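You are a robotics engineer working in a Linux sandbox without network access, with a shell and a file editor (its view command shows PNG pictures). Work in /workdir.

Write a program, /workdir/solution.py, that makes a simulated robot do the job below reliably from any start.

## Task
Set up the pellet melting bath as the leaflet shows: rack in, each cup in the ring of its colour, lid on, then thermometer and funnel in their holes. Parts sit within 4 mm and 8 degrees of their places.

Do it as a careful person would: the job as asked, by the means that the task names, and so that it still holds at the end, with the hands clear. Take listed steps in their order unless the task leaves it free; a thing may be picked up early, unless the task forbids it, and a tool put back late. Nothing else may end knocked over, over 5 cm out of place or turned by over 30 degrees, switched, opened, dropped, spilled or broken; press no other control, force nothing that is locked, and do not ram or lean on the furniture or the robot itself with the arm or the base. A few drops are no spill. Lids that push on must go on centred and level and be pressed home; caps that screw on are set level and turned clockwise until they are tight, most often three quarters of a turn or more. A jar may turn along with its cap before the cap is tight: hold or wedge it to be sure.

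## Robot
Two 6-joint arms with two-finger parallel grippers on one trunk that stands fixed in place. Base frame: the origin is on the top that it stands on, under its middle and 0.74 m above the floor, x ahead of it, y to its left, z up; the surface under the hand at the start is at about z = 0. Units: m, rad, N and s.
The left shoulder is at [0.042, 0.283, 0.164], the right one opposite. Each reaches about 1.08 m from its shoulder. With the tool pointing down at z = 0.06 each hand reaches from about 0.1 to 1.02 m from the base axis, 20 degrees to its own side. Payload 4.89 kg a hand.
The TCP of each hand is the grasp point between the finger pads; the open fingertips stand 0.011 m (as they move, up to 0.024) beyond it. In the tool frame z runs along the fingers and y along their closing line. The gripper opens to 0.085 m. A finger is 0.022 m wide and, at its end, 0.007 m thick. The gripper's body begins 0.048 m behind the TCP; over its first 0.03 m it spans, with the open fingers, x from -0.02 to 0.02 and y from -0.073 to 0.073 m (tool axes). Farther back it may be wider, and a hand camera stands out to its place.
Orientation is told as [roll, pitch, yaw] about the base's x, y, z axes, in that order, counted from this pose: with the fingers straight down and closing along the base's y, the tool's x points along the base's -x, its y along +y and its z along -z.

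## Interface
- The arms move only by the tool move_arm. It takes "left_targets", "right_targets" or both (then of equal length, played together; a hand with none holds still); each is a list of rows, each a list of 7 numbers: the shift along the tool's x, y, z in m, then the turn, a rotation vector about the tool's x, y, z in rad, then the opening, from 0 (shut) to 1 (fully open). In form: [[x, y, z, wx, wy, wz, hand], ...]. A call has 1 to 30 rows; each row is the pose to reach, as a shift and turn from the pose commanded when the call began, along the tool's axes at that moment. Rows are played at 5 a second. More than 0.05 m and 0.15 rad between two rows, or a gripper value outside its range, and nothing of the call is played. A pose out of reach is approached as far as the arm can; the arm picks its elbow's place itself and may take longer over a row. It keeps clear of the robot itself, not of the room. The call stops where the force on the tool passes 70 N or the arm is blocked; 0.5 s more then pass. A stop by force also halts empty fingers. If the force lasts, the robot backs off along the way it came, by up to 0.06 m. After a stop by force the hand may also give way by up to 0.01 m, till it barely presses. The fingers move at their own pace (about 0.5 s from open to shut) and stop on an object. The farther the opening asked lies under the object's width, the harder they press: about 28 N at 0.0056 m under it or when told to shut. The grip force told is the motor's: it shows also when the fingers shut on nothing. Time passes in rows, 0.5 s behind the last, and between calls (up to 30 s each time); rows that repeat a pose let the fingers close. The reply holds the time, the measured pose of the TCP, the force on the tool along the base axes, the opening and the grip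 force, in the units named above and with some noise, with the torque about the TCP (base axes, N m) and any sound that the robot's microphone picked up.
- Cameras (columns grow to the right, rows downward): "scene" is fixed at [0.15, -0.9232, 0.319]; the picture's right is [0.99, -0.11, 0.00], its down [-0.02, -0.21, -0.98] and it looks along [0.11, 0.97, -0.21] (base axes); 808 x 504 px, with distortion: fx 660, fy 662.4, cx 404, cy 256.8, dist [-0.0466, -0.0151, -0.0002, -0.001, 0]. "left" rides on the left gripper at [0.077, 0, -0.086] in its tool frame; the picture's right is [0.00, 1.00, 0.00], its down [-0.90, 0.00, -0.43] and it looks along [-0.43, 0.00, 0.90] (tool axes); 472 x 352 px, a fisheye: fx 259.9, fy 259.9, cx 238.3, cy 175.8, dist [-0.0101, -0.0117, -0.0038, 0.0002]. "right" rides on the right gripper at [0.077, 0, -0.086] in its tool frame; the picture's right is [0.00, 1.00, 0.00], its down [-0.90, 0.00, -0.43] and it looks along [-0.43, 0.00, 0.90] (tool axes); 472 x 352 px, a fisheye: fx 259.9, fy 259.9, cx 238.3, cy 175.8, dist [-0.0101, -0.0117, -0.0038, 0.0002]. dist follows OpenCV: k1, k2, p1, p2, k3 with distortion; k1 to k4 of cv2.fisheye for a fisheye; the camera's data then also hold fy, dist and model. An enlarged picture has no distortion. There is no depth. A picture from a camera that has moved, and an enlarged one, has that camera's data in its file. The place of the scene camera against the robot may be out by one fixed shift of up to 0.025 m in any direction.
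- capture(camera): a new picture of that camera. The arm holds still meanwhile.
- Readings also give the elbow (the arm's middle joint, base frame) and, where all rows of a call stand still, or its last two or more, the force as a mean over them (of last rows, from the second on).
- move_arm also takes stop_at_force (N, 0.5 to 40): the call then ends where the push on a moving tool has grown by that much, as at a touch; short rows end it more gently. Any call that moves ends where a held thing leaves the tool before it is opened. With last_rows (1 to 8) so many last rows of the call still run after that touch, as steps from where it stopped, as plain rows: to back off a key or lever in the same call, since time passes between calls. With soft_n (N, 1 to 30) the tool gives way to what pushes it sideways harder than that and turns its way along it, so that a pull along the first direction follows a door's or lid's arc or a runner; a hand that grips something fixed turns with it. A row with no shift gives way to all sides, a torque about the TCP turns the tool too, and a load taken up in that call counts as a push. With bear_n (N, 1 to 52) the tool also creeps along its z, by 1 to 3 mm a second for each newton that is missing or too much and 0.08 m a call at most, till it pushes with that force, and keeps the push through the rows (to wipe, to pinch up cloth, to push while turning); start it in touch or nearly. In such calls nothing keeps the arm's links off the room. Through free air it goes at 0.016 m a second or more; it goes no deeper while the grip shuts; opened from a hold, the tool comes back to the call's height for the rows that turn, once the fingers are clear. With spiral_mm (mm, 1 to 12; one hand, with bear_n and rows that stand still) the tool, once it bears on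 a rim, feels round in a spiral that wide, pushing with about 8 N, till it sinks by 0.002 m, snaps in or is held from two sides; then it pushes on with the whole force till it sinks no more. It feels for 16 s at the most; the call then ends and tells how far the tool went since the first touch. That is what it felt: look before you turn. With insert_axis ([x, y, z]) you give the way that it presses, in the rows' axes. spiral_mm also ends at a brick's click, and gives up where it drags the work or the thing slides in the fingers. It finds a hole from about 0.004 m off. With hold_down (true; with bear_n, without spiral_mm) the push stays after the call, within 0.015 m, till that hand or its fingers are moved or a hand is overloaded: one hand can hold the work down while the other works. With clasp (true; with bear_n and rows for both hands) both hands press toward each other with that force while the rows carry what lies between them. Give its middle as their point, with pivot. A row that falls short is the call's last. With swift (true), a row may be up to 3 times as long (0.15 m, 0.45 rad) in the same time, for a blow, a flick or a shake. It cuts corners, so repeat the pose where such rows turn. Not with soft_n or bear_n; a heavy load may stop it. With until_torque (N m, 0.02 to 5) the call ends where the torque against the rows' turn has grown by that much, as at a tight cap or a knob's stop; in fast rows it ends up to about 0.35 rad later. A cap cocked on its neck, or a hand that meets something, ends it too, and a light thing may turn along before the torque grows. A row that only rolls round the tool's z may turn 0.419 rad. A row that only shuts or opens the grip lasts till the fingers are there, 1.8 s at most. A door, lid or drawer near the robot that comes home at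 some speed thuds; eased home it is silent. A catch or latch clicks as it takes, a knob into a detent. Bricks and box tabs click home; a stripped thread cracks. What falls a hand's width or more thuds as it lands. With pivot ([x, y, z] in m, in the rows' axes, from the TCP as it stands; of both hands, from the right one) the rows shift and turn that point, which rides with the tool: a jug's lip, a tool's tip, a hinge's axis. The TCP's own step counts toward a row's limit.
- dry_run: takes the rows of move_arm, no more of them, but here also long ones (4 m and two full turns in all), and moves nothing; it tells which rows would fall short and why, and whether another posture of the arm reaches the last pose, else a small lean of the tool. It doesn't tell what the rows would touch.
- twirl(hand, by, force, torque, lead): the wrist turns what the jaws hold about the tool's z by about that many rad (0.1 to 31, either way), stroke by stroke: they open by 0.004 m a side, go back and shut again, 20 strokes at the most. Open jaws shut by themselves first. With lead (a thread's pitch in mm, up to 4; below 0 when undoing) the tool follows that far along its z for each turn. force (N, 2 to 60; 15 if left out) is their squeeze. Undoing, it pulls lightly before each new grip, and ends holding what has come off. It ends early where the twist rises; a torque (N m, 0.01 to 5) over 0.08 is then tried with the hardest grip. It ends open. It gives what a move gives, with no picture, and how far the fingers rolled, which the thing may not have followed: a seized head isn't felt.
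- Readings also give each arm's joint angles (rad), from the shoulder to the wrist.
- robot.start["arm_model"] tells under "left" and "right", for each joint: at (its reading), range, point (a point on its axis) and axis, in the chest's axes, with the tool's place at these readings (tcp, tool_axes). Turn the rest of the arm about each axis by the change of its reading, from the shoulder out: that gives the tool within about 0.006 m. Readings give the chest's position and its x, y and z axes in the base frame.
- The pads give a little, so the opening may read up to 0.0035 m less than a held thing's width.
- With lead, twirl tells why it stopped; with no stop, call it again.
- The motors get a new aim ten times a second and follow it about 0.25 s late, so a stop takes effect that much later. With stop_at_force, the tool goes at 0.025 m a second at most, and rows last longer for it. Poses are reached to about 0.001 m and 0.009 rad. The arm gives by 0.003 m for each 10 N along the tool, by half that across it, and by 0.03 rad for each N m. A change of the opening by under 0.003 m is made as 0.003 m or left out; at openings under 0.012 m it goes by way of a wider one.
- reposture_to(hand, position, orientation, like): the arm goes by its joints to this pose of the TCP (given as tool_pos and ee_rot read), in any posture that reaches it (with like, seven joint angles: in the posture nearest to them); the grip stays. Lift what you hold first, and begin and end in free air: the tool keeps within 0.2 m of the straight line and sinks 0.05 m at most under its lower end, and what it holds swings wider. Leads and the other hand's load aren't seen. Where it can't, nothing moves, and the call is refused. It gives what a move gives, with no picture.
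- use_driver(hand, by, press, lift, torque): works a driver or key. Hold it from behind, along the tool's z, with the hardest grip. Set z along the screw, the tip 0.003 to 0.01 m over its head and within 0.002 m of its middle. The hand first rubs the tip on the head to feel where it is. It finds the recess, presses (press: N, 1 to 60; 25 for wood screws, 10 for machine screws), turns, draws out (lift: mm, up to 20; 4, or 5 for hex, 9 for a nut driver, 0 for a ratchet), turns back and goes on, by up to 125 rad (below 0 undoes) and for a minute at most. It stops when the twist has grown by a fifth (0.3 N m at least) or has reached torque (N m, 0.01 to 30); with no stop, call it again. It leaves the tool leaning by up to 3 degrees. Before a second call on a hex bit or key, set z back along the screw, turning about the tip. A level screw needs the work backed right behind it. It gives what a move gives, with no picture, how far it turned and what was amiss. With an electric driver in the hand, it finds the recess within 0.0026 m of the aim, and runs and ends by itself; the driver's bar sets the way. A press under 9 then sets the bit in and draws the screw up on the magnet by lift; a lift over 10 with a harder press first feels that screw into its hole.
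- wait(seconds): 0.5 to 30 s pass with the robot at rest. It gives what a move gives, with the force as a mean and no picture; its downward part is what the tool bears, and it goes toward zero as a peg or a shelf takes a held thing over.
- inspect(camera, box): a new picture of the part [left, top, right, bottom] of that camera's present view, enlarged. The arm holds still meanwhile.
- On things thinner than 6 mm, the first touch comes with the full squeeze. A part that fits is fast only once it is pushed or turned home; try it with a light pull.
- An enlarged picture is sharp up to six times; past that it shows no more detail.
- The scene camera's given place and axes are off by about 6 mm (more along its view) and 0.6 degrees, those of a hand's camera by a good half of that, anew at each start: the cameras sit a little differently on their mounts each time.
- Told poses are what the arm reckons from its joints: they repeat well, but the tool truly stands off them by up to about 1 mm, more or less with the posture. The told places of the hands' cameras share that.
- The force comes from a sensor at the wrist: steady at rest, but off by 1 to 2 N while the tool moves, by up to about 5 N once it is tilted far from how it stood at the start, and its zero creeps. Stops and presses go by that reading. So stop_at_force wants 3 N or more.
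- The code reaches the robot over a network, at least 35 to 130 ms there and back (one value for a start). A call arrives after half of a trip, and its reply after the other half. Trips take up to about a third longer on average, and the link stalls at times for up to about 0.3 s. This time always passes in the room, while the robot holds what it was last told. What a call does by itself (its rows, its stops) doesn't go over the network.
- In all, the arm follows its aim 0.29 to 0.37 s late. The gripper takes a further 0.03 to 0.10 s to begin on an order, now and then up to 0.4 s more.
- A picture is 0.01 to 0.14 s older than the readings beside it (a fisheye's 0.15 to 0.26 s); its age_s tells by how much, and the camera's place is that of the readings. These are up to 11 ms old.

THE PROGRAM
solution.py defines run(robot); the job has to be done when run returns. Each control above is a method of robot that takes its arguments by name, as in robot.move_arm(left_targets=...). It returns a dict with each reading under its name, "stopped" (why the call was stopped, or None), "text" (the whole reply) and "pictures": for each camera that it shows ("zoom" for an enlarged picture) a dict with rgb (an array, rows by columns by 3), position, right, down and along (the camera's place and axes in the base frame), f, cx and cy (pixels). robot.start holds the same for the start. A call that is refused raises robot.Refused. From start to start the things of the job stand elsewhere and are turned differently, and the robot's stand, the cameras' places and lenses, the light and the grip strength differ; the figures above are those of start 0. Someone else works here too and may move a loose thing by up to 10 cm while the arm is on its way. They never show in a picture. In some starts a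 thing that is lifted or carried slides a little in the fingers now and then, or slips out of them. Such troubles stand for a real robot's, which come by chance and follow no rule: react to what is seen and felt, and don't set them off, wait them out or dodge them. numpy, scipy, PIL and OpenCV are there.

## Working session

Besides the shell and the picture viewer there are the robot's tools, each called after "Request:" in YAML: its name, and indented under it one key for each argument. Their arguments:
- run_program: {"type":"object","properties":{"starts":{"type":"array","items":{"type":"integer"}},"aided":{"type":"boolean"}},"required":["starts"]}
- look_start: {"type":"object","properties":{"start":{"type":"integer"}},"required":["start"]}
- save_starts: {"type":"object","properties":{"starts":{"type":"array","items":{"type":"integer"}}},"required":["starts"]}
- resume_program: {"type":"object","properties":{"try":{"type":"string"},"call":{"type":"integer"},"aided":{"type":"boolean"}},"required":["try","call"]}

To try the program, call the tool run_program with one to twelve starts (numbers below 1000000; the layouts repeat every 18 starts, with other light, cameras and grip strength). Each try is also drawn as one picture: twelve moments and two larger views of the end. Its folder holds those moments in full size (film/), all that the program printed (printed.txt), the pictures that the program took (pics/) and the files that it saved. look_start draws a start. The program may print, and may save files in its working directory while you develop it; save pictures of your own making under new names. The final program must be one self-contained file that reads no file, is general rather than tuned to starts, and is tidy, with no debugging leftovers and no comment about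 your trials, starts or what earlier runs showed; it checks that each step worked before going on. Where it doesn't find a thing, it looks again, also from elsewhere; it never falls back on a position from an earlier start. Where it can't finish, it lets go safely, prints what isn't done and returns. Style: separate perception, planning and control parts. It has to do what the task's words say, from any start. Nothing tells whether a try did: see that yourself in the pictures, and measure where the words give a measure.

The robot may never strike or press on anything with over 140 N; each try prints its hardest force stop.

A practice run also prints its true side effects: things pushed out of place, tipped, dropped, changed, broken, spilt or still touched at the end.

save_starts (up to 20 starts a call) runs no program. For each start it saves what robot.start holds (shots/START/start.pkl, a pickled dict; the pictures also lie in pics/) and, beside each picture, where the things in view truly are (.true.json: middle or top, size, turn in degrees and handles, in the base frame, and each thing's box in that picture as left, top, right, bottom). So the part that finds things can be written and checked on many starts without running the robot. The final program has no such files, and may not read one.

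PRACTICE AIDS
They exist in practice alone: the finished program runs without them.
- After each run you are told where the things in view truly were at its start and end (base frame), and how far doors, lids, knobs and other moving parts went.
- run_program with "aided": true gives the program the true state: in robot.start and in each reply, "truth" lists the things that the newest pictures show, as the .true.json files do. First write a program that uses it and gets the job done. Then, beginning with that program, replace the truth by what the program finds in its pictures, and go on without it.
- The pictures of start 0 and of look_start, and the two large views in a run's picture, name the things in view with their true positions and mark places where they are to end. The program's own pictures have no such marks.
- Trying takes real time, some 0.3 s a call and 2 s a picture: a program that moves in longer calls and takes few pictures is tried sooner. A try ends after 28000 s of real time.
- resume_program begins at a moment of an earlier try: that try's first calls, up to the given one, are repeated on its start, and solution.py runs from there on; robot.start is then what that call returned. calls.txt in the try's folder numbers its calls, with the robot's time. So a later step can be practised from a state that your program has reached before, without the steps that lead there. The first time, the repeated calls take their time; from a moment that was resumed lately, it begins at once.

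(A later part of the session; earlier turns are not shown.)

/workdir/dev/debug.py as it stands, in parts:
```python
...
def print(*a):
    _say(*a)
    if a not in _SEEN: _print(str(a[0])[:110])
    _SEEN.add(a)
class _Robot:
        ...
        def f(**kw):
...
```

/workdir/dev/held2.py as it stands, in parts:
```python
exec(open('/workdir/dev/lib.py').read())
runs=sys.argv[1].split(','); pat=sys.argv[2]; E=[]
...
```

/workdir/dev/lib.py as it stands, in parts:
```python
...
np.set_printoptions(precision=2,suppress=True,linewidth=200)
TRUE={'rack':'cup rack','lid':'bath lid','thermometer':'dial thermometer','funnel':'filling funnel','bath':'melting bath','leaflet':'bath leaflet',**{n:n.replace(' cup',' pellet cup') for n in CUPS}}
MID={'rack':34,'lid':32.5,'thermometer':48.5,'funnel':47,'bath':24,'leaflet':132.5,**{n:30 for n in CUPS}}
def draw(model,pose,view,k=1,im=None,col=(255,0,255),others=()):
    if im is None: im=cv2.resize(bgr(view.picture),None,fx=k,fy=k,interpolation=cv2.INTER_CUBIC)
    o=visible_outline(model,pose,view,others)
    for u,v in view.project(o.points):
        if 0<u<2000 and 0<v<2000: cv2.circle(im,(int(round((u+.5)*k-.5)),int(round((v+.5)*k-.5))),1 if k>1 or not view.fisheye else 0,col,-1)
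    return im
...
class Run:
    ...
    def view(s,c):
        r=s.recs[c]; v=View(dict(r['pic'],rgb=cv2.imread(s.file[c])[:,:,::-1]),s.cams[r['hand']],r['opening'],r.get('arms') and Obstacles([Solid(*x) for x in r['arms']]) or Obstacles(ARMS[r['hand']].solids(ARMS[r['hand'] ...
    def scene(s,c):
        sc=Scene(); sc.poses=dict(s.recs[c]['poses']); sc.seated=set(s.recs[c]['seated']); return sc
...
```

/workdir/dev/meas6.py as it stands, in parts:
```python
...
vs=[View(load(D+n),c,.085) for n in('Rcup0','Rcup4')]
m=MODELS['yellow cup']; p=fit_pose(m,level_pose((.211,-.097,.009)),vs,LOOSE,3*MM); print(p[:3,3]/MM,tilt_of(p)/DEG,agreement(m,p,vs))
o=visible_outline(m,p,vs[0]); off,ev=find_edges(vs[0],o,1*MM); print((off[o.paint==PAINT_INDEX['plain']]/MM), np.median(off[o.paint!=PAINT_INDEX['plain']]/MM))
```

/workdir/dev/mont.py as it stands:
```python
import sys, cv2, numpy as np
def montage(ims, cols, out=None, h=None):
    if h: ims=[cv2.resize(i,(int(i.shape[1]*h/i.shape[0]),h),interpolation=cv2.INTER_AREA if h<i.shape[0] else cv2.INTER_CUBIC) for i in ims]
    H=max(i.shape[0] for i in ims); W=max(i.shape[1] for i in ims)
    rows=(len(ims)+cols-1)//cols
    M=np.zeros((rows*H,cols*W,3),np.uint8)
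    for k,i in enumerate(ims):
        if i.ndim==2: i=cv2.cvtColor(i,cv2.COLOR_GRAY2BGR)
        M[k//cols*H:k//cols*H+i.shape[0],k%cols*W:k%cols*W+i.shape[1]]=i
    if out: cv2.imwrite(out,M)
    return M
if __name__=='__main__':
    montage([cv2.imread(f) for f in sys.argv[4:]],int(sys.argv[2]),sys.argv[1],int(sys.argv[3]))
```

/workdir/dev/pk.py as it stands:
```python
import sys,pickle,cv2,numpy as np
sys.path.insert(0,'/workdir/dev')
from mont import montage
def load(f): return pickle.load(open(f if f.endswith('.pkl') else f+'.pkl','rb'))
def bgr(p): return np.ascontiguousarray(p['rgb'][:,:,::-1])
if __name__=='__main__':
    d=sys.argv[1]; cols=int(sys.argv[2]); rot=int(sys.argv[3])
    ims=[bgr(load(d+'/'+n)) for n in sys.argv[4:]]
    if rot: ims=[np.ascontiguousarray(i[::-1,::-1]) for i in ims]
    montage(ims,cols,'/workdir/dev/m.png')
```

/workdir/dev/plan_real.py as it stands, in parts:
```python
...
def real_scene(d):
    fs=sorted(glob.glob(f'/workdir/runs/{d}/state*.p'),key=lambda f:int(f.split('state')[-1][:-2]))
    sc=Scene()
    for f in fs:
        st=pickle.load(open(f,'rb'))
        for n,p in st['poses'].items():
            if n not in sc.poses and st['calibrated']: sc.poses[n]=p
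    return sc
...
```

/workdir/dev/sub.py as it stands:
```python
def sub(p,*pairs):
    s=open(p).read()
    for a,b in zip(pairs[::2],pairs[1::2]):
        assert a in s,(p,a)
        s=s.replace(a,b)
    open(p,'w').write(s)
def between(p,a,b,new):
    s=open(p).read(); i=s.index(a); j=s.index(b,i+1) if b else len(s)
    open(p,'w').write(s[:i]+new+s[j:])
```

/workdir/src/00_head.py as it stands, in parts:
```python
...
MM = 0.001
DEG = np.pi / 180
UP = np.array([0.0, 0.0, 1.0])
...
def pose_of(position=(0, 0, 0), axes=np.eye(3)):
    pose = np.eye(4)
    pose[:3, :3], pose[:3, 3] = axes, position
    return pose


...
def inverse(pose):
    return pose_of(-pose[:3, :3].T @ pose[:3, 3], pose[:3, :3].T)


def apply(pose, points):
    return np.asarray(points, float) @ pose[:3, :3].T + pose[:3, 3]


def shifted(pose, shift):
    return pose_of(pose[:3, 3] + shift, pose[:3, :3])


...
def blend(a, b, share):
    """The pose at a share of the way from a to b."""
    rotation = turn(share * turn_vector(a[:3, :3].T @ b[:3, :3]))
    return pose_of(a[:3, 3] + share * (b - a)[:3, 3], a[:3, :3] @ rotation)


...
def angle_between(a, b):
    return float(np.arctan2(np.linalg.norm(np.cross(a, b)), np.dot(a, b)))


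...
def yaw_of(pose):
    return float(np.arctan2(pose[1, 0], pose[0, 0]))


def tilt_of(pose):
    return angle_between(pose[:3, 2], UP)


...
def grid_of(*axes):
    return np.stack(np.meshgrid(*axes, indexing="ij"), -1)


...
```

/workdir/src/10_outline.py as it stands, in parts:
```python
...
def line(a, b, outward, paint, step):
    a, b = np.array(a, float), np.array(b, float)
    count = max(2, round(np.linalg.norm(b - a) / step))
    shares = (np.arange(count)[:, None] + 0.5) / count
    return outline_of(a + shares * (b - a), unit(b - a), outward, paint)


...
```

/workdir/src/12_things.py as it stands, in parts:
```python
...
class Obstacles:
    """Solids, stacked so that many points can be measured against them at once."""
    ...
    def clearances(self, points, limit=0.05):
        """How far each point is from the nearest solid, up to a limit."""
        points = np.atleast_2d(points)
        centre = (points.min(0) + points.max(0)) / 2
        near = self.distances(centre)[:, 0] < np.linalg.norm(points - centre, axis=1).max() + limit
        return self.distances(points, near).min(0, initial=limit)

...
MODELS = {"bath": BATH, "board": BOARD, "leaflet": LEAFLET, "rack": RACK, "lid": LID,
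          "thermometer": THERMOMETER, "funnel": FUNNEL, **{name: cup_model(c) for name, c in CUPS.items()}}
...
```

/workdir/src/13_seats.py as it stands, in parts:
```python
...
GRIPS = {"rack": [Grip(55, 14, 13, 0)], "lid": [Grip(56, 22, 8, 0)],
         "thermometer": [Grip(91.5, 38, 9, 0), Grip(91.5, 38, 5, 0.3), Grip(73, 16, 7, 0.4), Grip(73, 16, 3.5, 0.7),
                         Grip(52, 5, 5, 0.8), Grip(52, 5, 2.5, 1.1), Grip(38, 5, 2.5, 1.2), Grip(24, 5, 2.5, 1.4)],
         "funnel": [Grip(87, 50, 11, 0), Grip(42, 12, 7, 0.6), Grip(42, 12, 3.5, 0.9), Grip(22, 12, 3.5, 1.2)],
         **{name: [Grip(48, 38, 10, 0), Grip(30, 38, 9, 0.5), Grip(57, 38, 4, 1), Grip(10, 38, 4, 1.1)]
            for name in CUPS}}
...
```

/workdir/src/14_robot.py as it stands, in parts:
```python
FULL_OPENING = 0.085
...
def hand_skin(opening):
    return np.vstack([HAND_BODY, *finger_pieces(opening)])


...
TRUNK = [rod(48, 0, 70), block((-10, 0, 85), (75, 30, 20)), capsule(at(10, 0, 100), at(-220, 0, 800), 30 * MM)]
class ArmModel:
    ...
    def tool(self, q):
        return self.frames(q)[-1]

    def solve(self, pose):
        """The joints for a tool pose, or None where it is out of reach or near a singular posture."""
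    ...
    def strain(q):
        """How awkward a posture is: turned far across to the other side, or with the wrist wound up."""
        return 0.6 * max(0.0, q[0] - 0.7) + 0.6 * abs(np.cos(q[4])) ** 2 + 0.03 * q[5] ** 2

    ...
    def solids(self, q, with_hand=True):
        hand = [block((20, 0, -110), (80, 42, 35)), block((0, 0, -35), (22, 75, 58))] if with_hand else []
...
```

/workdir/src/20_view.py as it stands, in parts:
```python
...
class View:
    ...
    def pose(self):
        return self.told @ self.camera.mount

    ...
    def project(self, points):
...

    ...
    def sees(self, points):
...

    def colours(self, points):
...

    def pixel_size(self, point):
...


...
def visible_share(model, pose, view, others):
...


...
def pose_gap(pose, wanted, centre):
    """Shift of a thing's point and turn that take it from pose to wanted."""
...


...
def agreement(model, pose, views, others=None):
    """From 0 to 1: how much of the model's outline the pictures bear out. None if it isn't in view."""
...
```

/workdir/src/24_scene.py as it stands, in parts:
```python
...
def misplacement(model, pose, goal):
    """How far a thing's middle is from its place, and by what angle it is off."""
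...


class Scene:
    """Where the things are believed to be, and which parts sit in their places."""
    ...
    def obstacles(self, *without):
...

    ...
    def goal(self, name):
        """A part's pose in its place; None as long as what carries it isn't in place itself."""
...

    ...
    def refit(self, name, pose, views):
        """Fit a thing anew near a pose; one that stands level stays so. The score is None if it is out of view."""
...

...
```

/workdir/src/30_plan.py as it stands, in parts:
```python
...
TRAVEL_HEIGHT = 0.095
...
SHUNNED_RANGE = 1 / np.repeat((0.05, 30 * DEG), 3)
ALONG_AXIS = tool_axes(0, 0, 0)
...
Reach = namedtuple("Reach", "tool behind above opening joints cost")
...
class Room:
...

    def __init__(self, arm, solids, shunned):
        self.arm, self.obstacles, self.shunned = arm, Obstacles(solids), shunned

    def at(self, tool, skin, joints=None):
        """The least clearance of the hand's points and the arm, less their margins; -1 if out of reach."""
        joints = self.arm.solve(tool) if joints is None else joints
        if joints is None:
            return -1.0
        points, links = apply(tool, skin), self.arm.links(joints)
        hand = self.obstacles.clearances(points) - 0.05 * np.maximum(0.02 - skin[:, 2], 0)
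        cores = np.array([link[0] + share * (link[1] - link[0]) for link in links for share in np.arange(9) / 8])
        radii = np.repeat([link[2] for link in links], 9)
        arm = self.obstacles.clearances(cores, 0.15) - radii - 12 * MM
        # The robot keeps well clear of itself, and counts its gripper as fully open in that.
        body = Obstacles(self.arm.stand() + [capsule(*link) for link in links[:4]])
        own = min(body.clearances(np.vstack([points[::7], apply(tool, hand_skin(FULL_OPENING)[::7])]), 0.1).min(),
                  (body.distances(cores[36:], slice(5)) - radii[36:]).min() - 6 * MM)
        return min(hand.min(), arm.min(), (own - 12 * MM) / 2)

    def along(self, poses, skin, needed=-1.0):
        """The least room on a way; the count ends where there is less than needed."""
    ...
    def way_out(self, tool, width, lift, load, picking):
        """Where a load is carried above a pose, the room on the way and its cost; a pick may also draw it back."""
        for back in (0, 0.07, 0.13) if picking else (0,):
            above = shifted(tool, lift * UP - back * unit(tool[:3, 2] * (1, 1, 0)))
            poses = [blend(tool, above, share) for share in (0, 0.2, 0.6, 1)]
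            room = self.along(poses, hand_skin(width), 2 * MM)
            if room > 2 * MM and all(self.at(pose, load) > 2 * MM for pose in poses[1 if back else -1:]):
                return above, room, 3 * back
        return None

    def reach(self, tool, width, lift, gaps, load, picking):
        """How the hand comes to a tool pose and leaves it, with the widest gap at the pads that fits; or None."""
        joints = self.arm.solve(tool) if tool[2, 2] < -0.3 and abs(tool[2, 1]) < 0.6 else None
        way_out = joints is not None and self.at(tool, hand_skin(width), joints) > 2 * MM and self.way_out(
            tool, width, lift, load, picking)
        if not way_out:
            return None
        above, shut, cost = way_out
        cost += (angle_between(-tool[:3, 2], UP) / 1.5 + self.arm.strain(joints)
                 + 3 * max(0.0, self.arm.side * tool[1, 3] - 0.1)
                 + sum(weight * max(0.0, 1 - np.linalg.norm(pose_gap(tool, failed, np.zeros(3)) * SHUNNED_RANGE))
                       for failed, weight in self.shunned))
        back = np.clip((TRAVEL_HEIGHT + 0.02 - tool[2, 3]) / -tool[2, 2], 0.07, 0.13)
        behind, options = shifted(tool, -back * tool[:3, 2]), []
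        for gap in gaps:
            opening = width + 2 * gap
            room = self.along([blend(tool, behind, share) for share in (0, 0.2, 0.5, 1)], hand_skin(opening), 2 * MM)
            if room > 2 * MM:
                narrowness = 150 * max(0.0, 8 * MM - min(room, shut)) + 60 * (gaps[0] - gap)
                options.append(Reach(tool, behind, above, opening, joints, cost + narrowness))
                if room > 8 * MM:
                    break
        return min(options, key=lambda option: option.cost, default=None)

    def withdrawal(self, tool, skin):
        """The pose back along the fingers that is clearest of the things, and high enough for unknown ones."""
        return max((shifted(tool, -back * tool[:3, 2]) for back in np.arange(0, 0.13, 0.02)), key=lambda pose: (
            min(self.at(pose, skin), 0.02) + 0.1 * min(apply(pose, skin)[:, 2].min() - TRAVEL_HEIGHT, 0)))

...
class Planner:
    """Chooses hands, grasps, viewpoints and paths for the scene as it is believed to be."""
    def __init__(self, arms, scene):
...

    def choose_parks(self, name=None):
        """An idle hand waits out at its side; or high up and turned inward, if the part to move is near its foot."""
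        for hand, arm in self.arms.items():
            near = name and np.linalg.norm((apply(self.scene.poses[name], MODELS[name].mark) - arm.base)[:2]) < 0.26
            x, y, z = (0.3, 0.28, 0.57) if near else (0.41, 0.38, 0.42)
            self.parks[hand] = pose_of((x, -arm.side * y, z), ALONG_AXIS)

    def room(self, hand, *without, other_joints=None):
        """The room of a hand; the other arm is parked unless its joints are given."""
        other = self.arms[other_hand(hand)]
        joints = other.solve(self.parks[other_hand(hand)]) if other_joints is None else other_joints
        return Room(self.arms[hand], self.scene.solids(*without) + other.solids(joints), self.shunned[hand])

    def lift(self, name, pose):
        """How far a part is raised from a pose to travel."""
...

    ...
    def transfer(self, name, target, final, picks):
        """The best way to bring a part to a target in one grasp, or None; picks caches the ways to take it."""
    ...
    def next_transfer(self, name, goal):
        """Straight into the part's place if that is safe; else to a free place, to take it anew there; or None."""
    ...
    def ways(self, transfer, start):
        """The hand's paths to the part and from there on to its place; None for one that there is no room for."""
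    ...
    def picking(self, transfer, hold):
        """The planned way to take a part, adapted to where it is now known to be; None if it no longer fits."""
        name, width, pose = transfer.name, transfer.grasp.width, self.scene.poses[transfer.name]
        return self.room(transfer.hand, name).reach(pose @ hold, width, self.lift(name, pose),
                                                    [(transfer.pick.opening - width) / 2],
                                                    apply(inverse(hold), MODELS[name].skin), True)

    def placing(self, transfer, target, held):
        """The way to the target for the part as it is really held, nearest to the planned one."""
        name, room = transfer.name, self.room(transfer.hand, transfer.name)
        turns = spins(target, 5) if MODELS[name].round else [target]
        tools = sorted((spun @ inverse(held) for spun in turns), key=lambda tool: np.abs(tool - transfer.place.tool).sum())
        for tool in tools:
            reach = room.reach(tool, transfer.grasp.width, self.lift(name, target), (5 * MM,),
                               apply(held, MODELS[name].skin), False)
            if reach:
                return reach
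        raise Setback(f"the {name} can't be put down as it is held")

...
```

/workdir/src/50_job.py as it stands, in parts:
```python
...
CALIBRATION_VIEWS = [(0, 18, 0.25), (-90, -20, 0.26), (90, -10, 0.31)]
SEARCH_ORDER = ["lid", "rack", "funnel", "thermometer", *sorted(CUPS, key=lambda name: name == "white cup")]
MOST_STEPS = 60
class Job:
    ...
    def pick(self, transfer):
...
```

```bash
cd /workdir && export OMP_NUM_THREADS=1 OPENBLAS_NUM_THREADS=1 && python - <<'E'
exec(open('dev/sub.py').read())
sub('src/30_plan.py',
'''    def __init__(self, arm, solids, shunned):
        self.arm, self.obstacles, self.shunned = arm, Obstacles(solids), shunned
''','''    def __init__(self, arm, solids, other_arm, shunned):
        self.arm, self.obstacles, self.shunned = arm, Obstacles(solids + other_arm), shunned
        self.robot = Obstacles(TRUNK + other_arm)
''',
'''        own = min(body.clearances(np.vstack([points[::7], apply(tool, hand_skin(FULL_OPENING)[::7])]), 0.1).min(),
''','''        outer = np.vstack([points[::7], apply(tool, hand_skin(FULL_OPENING)[::7])])
        own = min(body.clearances(outer, 0.1).min(), self.robot.clearances(outer, 0.1).min(),
''',
'''self.scene.solids(*without) + other.solids(joints), self.shunned[hand])''','''self.scene.solids(*without), other.solids(joints), self.shunned[hand])''')
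E
cat > dev/park_test.py <<'E'
exec(open('/workdir/dev/lib.py').read())
src=open('/workdir/src/30_plan.py').read()
for park in eval(sys.argv[1]):
  exec(src.replace('(0.3, 0.28, 0.57)',str(park))); print(park, ARMS['left'].solve(pose_of(park,ALONG_AXIS)))
  for d,c,n in (('016_start1',238,'thermometer'),('016_start2',224,'thermometer'),('016_start0',87,'yellow cup'),('016_start16',138,'white cup'),('016_start16',258,'thermometer'),('016_start8',173,'white cup'),('016_start8',255,'thermometer'),('016_start9',231,'thermometer'),('016_start9',275,'thermometer')):
    fs=sorted(glob.glob(f'/workdir/runs/{d}/state*.p'),key=lambda f:int(f.split('state')[-1][:-2])); f=[f for f in fs if int(f.split('state')[-1][:-2])<=c][-1]
    st=pickle.load(open(f,'rb')); sc=Scene(); sc.poses=st['poses']; sc.seated=st['seated']; P=Planner(ARMS,sc)
    t=P.next_transfer(n,sc.goal(n))
    if t is None: print('   ',d,'FAIL'); continue
    r1,r2=P.ways(t,P.parks[t.hand])
    print('   ',d,c,f"{n[:5]}:{t.hand[0]}{'' if t.final else '(stage %d,%d)'%tuple(t.target[:2,3]/MM)}{'' if t.grasp.width==GRIPS[n][0].width*MM else ' w%d'%(t.grasp.width/MM)} b{t.grasp.lean/DEG:.0f} c{t.cost:.1f} pick{t.pick.cost:.1f}{'' if r1 else ' NOROUTE1'}{'' if r2 else ' NOROUTE2'}",flush=True)
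E
(python dev/park_test.py "[(0.3,0.28,0.57),(0.27,0.12,0.59)]"  > /tmp/a.txt & python dev/park_test.py "[(0.27,0.2,0.59),(0.2,0.2,0.62)]" > /tmp/b.txt; wait; cat /tmp/a.txt /tmp/b.txt)
```

```text
(0.3, 0.28, 0.57) [ 0.03 -0.38  1.25  0.87  1.57  0.03]
    016_start1 238 therm:l(stage 299,365) w11 b-90 c6.9 pick1.9
    016_start2 224 therm:r b60 c5.4 pick2.0
    016_start0 87 yello:l b0 c1.6 pick1.3
    016_start16 138 white:l b0 c1.6 pick1.2
    016_start16 258 therm:l(stage 261,281) b75 c4.0 pick0.8
    016_start8 173 white:r b30 c2.8 pick1.1
    016_start8 255 therm:l(stage 241,418) w11 b-90 c5.8 pick0.8
    016_start9 231 therm:l(stage 225,340) w11 b-90 c5.7 pick0.4
    016_start9 275 therm:l(stage 161,381) w11 b-90 c6.4 pick0.4
(0.27, 0.12, 0.59) [ 0.59 -0.15  1.04  0.89  1.57  0.59]
    016_start1 238 therm:r(stage 261,381) w16 b90 c6.6 pick1.3
    016_start2 224 therm:r b60 c3.0 pick1.1
    016_start0 87 yello:r b30 c2.1 pick0.6
    016_start16 138 white:l b0 c1.6 pick1.3
    016_start16 258 therm:r b60 c2.6 pick1.0
    016_start8 173 white:l b15 c2.2 pick1.3
    016_start8 255 therm:l(stage 241,418) w11 b-90 c5.8 pick0.8
    016_start9 231 therm:l(stage 241,301) w16 b90 c5.7 pick1.2
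    016_start9 275 therm:l(stage 161,381) w11 b-90 c6.4 pick0.4
(0.27, 0.2, 0.59) [ 0.35 -0.29  1.13  0.84  1.57  0.35]
    016_start1 238 therm:r(stage 261,381) w16 b90 c6.6 pick1.3
    016_start2 224 therm:r b60 c3.0 pick1.1
    016_start0 87 yello:l b0 c1.6 pick1.3
    016_start16 138 white:l b0 c1.5 pick1.2
    016_start16 258 therm:r b60 c2.6 pick1.0
    016_start8 173 white:l b15 c2.3 pick1.3
    016_start8 255 therm:l(stage 241,418) w11 b-90 c5.8 pick0.8
    016_start9 231 therm:l(stage 241,301) w16 b90 c5.7 pick1.2
    016_start9 275 therm:l(stage 161,381) w11 b-90 c6.4 pick0.4
(0.2, 0.2, 0.62) [ 0.46 -0.32  1.04  0.72  1.57  0.46]
    016_start1 238 therm:r(stage 261,381) w16 b90 c6.6 pick1.3
    016_start2 224 therm:r b60 c3.0 pick1.1
    016_start0 87 yello:l b0 c1.9 pick1.5
    016_start16 138 white:l b0 c1.5 pick1.2
    016_start16 258 therm:r b60 c2.6 pick1.0
    016_start8 173 white:l b15 c2.2 pick1.2
    016_start8 255 therm:l(stage 241,418) w11 b-90 c5.8 pick0.8
    016_start9 231 therm:l(stage 241,301) w16 b90 c5.7 pick1.2
    016_start9 275 therm:l(stage 161,381) w11 b-90 c6.4 pick0.4
```

```bash
cd /workdir && export OMP_NUM_THREADS=1 OPENBLAS_NUM_THREADS=1 && python - <<'E'
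exec(open('dev/sub.py').read())
sub('src/30_plan.py','(0.3, 0.28, 0.57)','(0.27, 0.2, 0.59)',
'''    def __init__(self, arm, solids, other_arm, shunned):
        self.arm, self.obstacles, self.shunned = arm, Obstacles(solids + other_arm), shunned
        self.robot = Obstacles(TRUNK + other_arm)
''','''    def __init__(self, arm, solids, other_arm, shunned, margin):
        self.arm, self.shunned, self.margin = arm, shunned, margin
        self.obstacles, self.robot = Obstacles(solids + other_arm), Obstacles(TRUNK + other_arm)
''',
'''self.along(poses, hand_skin(width), 2 * MM)
            if room > 2 * MM and all(self.at(pose, load) > 2 * MM for''','''self.along(poses, hand_skin(width), self.margin)
            if room > self.margin and all(self.at(pose, load) > self.margin for''')
between('src/30_plan.py','''    def reach(self, tool, width''','''    def withdrawal''','''    def dislike(self, tool):
        """How much the failed poses count against a tool pose."""
        return sum(weight * max(0.0, 1 - np.linalg.norm(pose_gap(tool, failed, np.zeros(3)) * SHUNNED_RANGE))
                   for failed, weight in self.shunned)

    def reach(self, tool, width, lift, gaps, load, picking):
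        """How the hand comes to a tool pose and leaves it, with the widest gap at the pads that fits; or None."""
        joints = self.arm.solve(tool) if tool[2, 2] < -0.3 and abs(tool[2, 1]) < 0.6 else None
        if joints is None or self.at(tool, hand_skin(width), joints) < self.margin or self.dislike(tool) > 5:
            return None
        way_out = self.way_out(tool, width, lift, load, picking)
        if way_out is None:
            return None
        above, shut, cost = way_out
        cost += (angle_between(-tool[:3, 2], UP) / 1.5 + self.arm.strain(joints) + self.dislike(tool)
                 + 3 * max(0.0, self.arm.side * tool[1, 3] - 0.1))
        back = np.clip((TRAVEL_HEIGHT + 0.02 - tool[2, 3]) / -tool[2, 2], 0.07, 0.13)
        behind, options = shifted(tool, -back * tool[:3, 2]), []
        way_in = [blend(tool, behind, share) for share in (0, 0.2, 0.5, 1)]
        for gap in gaps:
            opening = width + 2 * gap
            room = self.along(way_in, hand_skin(opening), self.margin)
            if room > self.margin:
                narrowness = 150 * max(0.0, 8 * MM - min(room, shut)) + 60 * (gaps[0] - gap)
                options.append(Reach(tool, behind, above, opening, joints, cost + narrowness))
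                if room > 8 * MM:
                    break
        return min(options, key=lambda option: option.cost, default=None)

''')
sub('src/30_plan.py',
'''    def room(self, hand, *without, other_joints=None):''','''    def room(self, hand, *without, other_joints=None, margin=2 * MM):''',
'''other.solids(joints), self.shunned[hand])''','''other.solids(joints), self.shunned[hand], margin)''',
'''        return self.room(transfer.hand, name).reach(pose @ hold, width, self.lift(name, pose),
                                                    [(transfer.pick.opening - width) / 2],
                                                    apply(inverse(hold), MODELS[name].skin), True)
''','''        room, gap = self.room(transfer.hand, name, margin=0.3 * MM), (transfer.pick.opening - width) / 2
        return room.reach(pose @ hold, width, self.lift(name, pose), [gap], apply(inverse(hold), MODELS[name].skin), True)
''',
'''        name, room = transfer.name, self.room(transfer.hand, transfer.name)
''','''        name, room = transfer.name, self.room(transfer.hand, transfer.name, margin=0.3 * MM)
''')
E
python - <<'E'
exec(open('/workdir/dev/lib.py').read())
ims=[]
for d,c,n in (('016_start8',263,'funnel'),('016_start9',78,'white cup')):
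    R=Run(d); v=R.view(c); sc=R.scene(c); m=MODELS[n]; p=sc.poses[n]; o=sc.obstacles(n); s=sc.refit(n,p,[v])
    print(visible_share(m,p,v,o),agreement(m,p,[v],o),s.score,misplacement(m,s.pose,p),v.pixel_size(p[:3,3]), np.linalg.norm(v.eye-p[:3,3]))
    im=draw(m,p,v,3,others=o); u,w=(v.project(apply(p,m.mark))*3).astype(int); im=cv2.copyMakeBorder(im,300,300,300,300,0)[w+50:w+550,u+50:u+550]; ims.append(im)
montage(ims,2,'/workdir/dev/m.png')
E
```

```text
0.6578947368421053 0.2731022280273701 0.6307914217006395 (np.float64(0.005944915345742893), 0.00012178884435888749) 0.001143143047241523 0.29710287797807183
0.6017699115044248 0.434943669007304 0.52282034817579 (np.float64(0.007868648073022823), 4.1189013151876176e-05) 0.0017415338005803544 0.45262463477083403
```

View /workdir/dev/m.png

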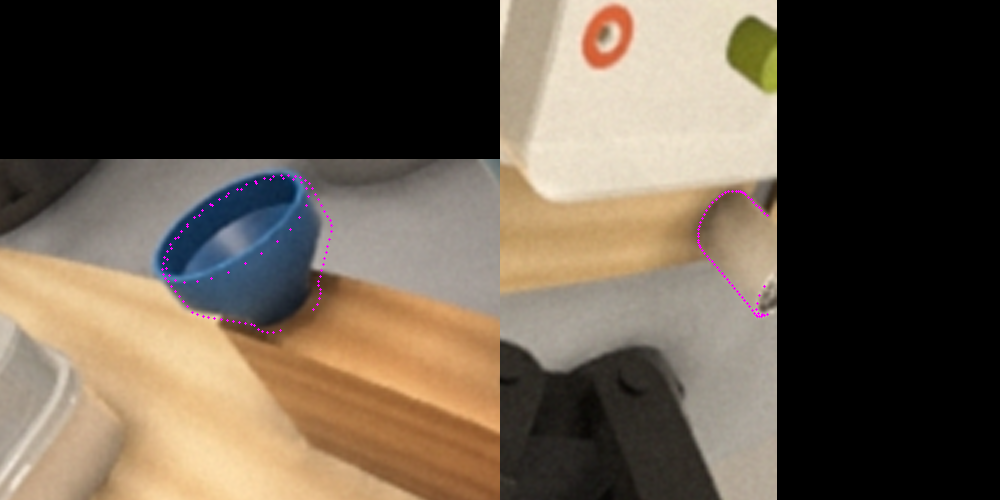

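```bash
cd /workdir && export OMP_NUM_THREADS=1 OPENBLAS_NUM_THREADS=1 && python - <<'E'
exec(open('/workdir/dev/lib.py').read())
for d in sorted(glob.glob('runs/016_*'))+sorted(glob.glob('runs/012_*')):
    fs=sorted(glob.glob(d+'/state*.p'),key=lambda f:int(f.split('state')[-1][:-2])); st=pickle.load(open(fs[1],'rb')); b=st['poses']['board']; a=st['poses']['bath']
    print(d[-8:],'board',b[:3,3]/MM,'%.2f %.2f'%(yaw_of(b)/DEG,tilt_of(b)/DEG),'bath',a[:3,3]/MM,'%.2f'%(tilt_of(a)/DEG),'funnel',st['poses']['funnel'][:3,3]/MM)
R=Run('016_start14'); cs=[c for c in sorted(R.recs) if 91<c<111]; print([(c,R.recs[c]['hand'],R.recs[c]['why']) for c in cs][:3])
sc=R.scene(115); B=sc.poses['board']; ims=[]
P=grid_of(np.arange(160,-200,-1.)*MM,np.arange(300,700,1.)*MM,[0])[:,:,0][...,[1,0,2]]
for c in cs[:2]+[c for c in sorted(R.recs) if 124<c<151][:4]:
    v=R.view(c)
    if not v.fisheye: continue
    pts=apply(B,P); im=(np.clip(v.colours(pts)*110,0,255)*v.sees(pts)[...,None]).astype(np.uint8)[:,:,::-1].copy()
    for x in range(0,400,50): cv2.line(im,(x,0),(x,8),(0,0,255)); cv2.putText(im,str(300+x),(x,20),0,.35,(0,0,255))
    for y in range(10,360,50): cv2.line(im,(0,y),(8,y),(0,0,255)); cv2.putText(im,str(160-y),(10,y+4),0,.35,(0,0,255))
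    ims.append(im)
montage(ims,3,'/workdir/dev/m.png')
E
```

```text
6_start0 board [ 346.48 -105.33    7.65] -89.98 0.00 bath [ 346.47 -105.24    8.65] 0.15 funnel [238.01  99.87  19.28]
6_start1 board [345.71  -4.77   7.44] -89.86 0.13 bath [346.15  -4.54   8.31] 0.11 funnel [237.26 199.54  19.75]
_start12 board [ 345.6  -105.15    7.95] -89.93 0.06 bath [ 346.   -104.74    9.01] 0.09 funnel [237.07 100.53  19.56]
_start14 board [345.1  -54.55   7.38] -90.05 0.04 bath [345.53 -54.59   8.61] 0.08 funnel [236.99 150.36  19.25]
_start16 board [ 346.18 -104.95    7.49] -90.02 0.08 bath [ 346.29 -105.18    8.62] 0.12 funnel [238.22 100.18  18.99]
6_start2 board [ 345.66 -104.79    7.82] -89.97 0.07 bath [ 345.96 -105.03    8.73] 0.10 funnel [237.34 100.44  19.44]
6_start4 board [ 295.75 -104.68    7.43] -89.94 0.11 bath [ 296.08 -104.36    8.9 ] 0.05 funnel [187.7  100.76  19.1 ]
6_start7 board [ 345.28 -205.13    8.11] -90.03 0.04 bath [ 345.14 -205.53    8.98] 0.12 funnel [237.6    0.05  20.1 ]
6_start8 board [295.22 -54.81   7.32] -89.97 0.11 bath [296.24 -55.75   8.7 ] 0.16 funnel [186.74 149.65  18.62]
6_start9 board [ 345.97 -105.89    7.92] -89.91 0.05 bath [ 346.41 -105.69    8.52] 0.18 funnel [236.72  99.21  18.99]
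2_start1 board [345.55  -4.24   7.36] -89.85 0.09 bath [346.23  -4.51   8.38] 0.07 funnel [237.   199.02  19.69]
_start12 board [ 345.75 -105.19    7.82] -89.92 0.07 bath [ 346.11 -104.79    9.27] 0.08 funnel [237.29 100.35  19.59]
_start13 board [345.71  -4.77   7.85] -89.95 0.04 bath [345.78  -5.     8.61] 0.04 funnel [238.2  199.26  20.28]
_start14 board [345.11 -54.51   6.78] -90.04 0.10 bath [345.31 -54.42   8.04] 0.17 funnel [236.89 150.31  18.88]
_start16 board [ 346.14 -104.96    7.57] -90.03 0.03 bath [ 346.24 -105.25    8.55] 0.10 funnel [238.02 100.13  19.13]
2_start2 board [ 346.15 -104.88    8.09] -89.93 0.07 bath [ 346.21 -104.96    8.99] 0.09 funnel [237.66 100.38  19.72]
_start22 board [ 295.71 -104.41    7.38] -89.96 0.04 bath [ 295.79 -104.41    8.87] 0.03 funnel [188.15 100.88  18.83]
2_start3 board [ 345.88 -105.51    8.68] -89.97 0.19 bath [ 346.18 -105.2    10.11] 0.17 funnel [237.79  99.99  19.58]
2_start5 board [ 345.45 -104.69    7.63] -90.00 0.17 bath [ 345.5  -104.05    8.77] 0.14 funnel [237.06 100.79  19.72]
2_start6 board [346.12 -54.97   7.11] -89.88 0.14 bath [346.16 -55.06   8.35] 0.11 funnel [237.47 149.53  18.35]
2_start8 board [295.2  -55.31   6.97] -89.97 0.10 bath [296.19 -55.74   8.02] 0.16 funnel [186.64 150.07  18.69]
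2_start9 board [ 346.2  -106.13    7.94] -89.90 0.04 bath [ 346.62 -105.68    8.42] 0.16 funnel [236.93  99.23  19.15]
[(95, 'right', ['survey', 'wide_views']), (96, 'right', ['survey', 'wide_views']), (99, 'right', ['survey', 'wide_views'])]
```

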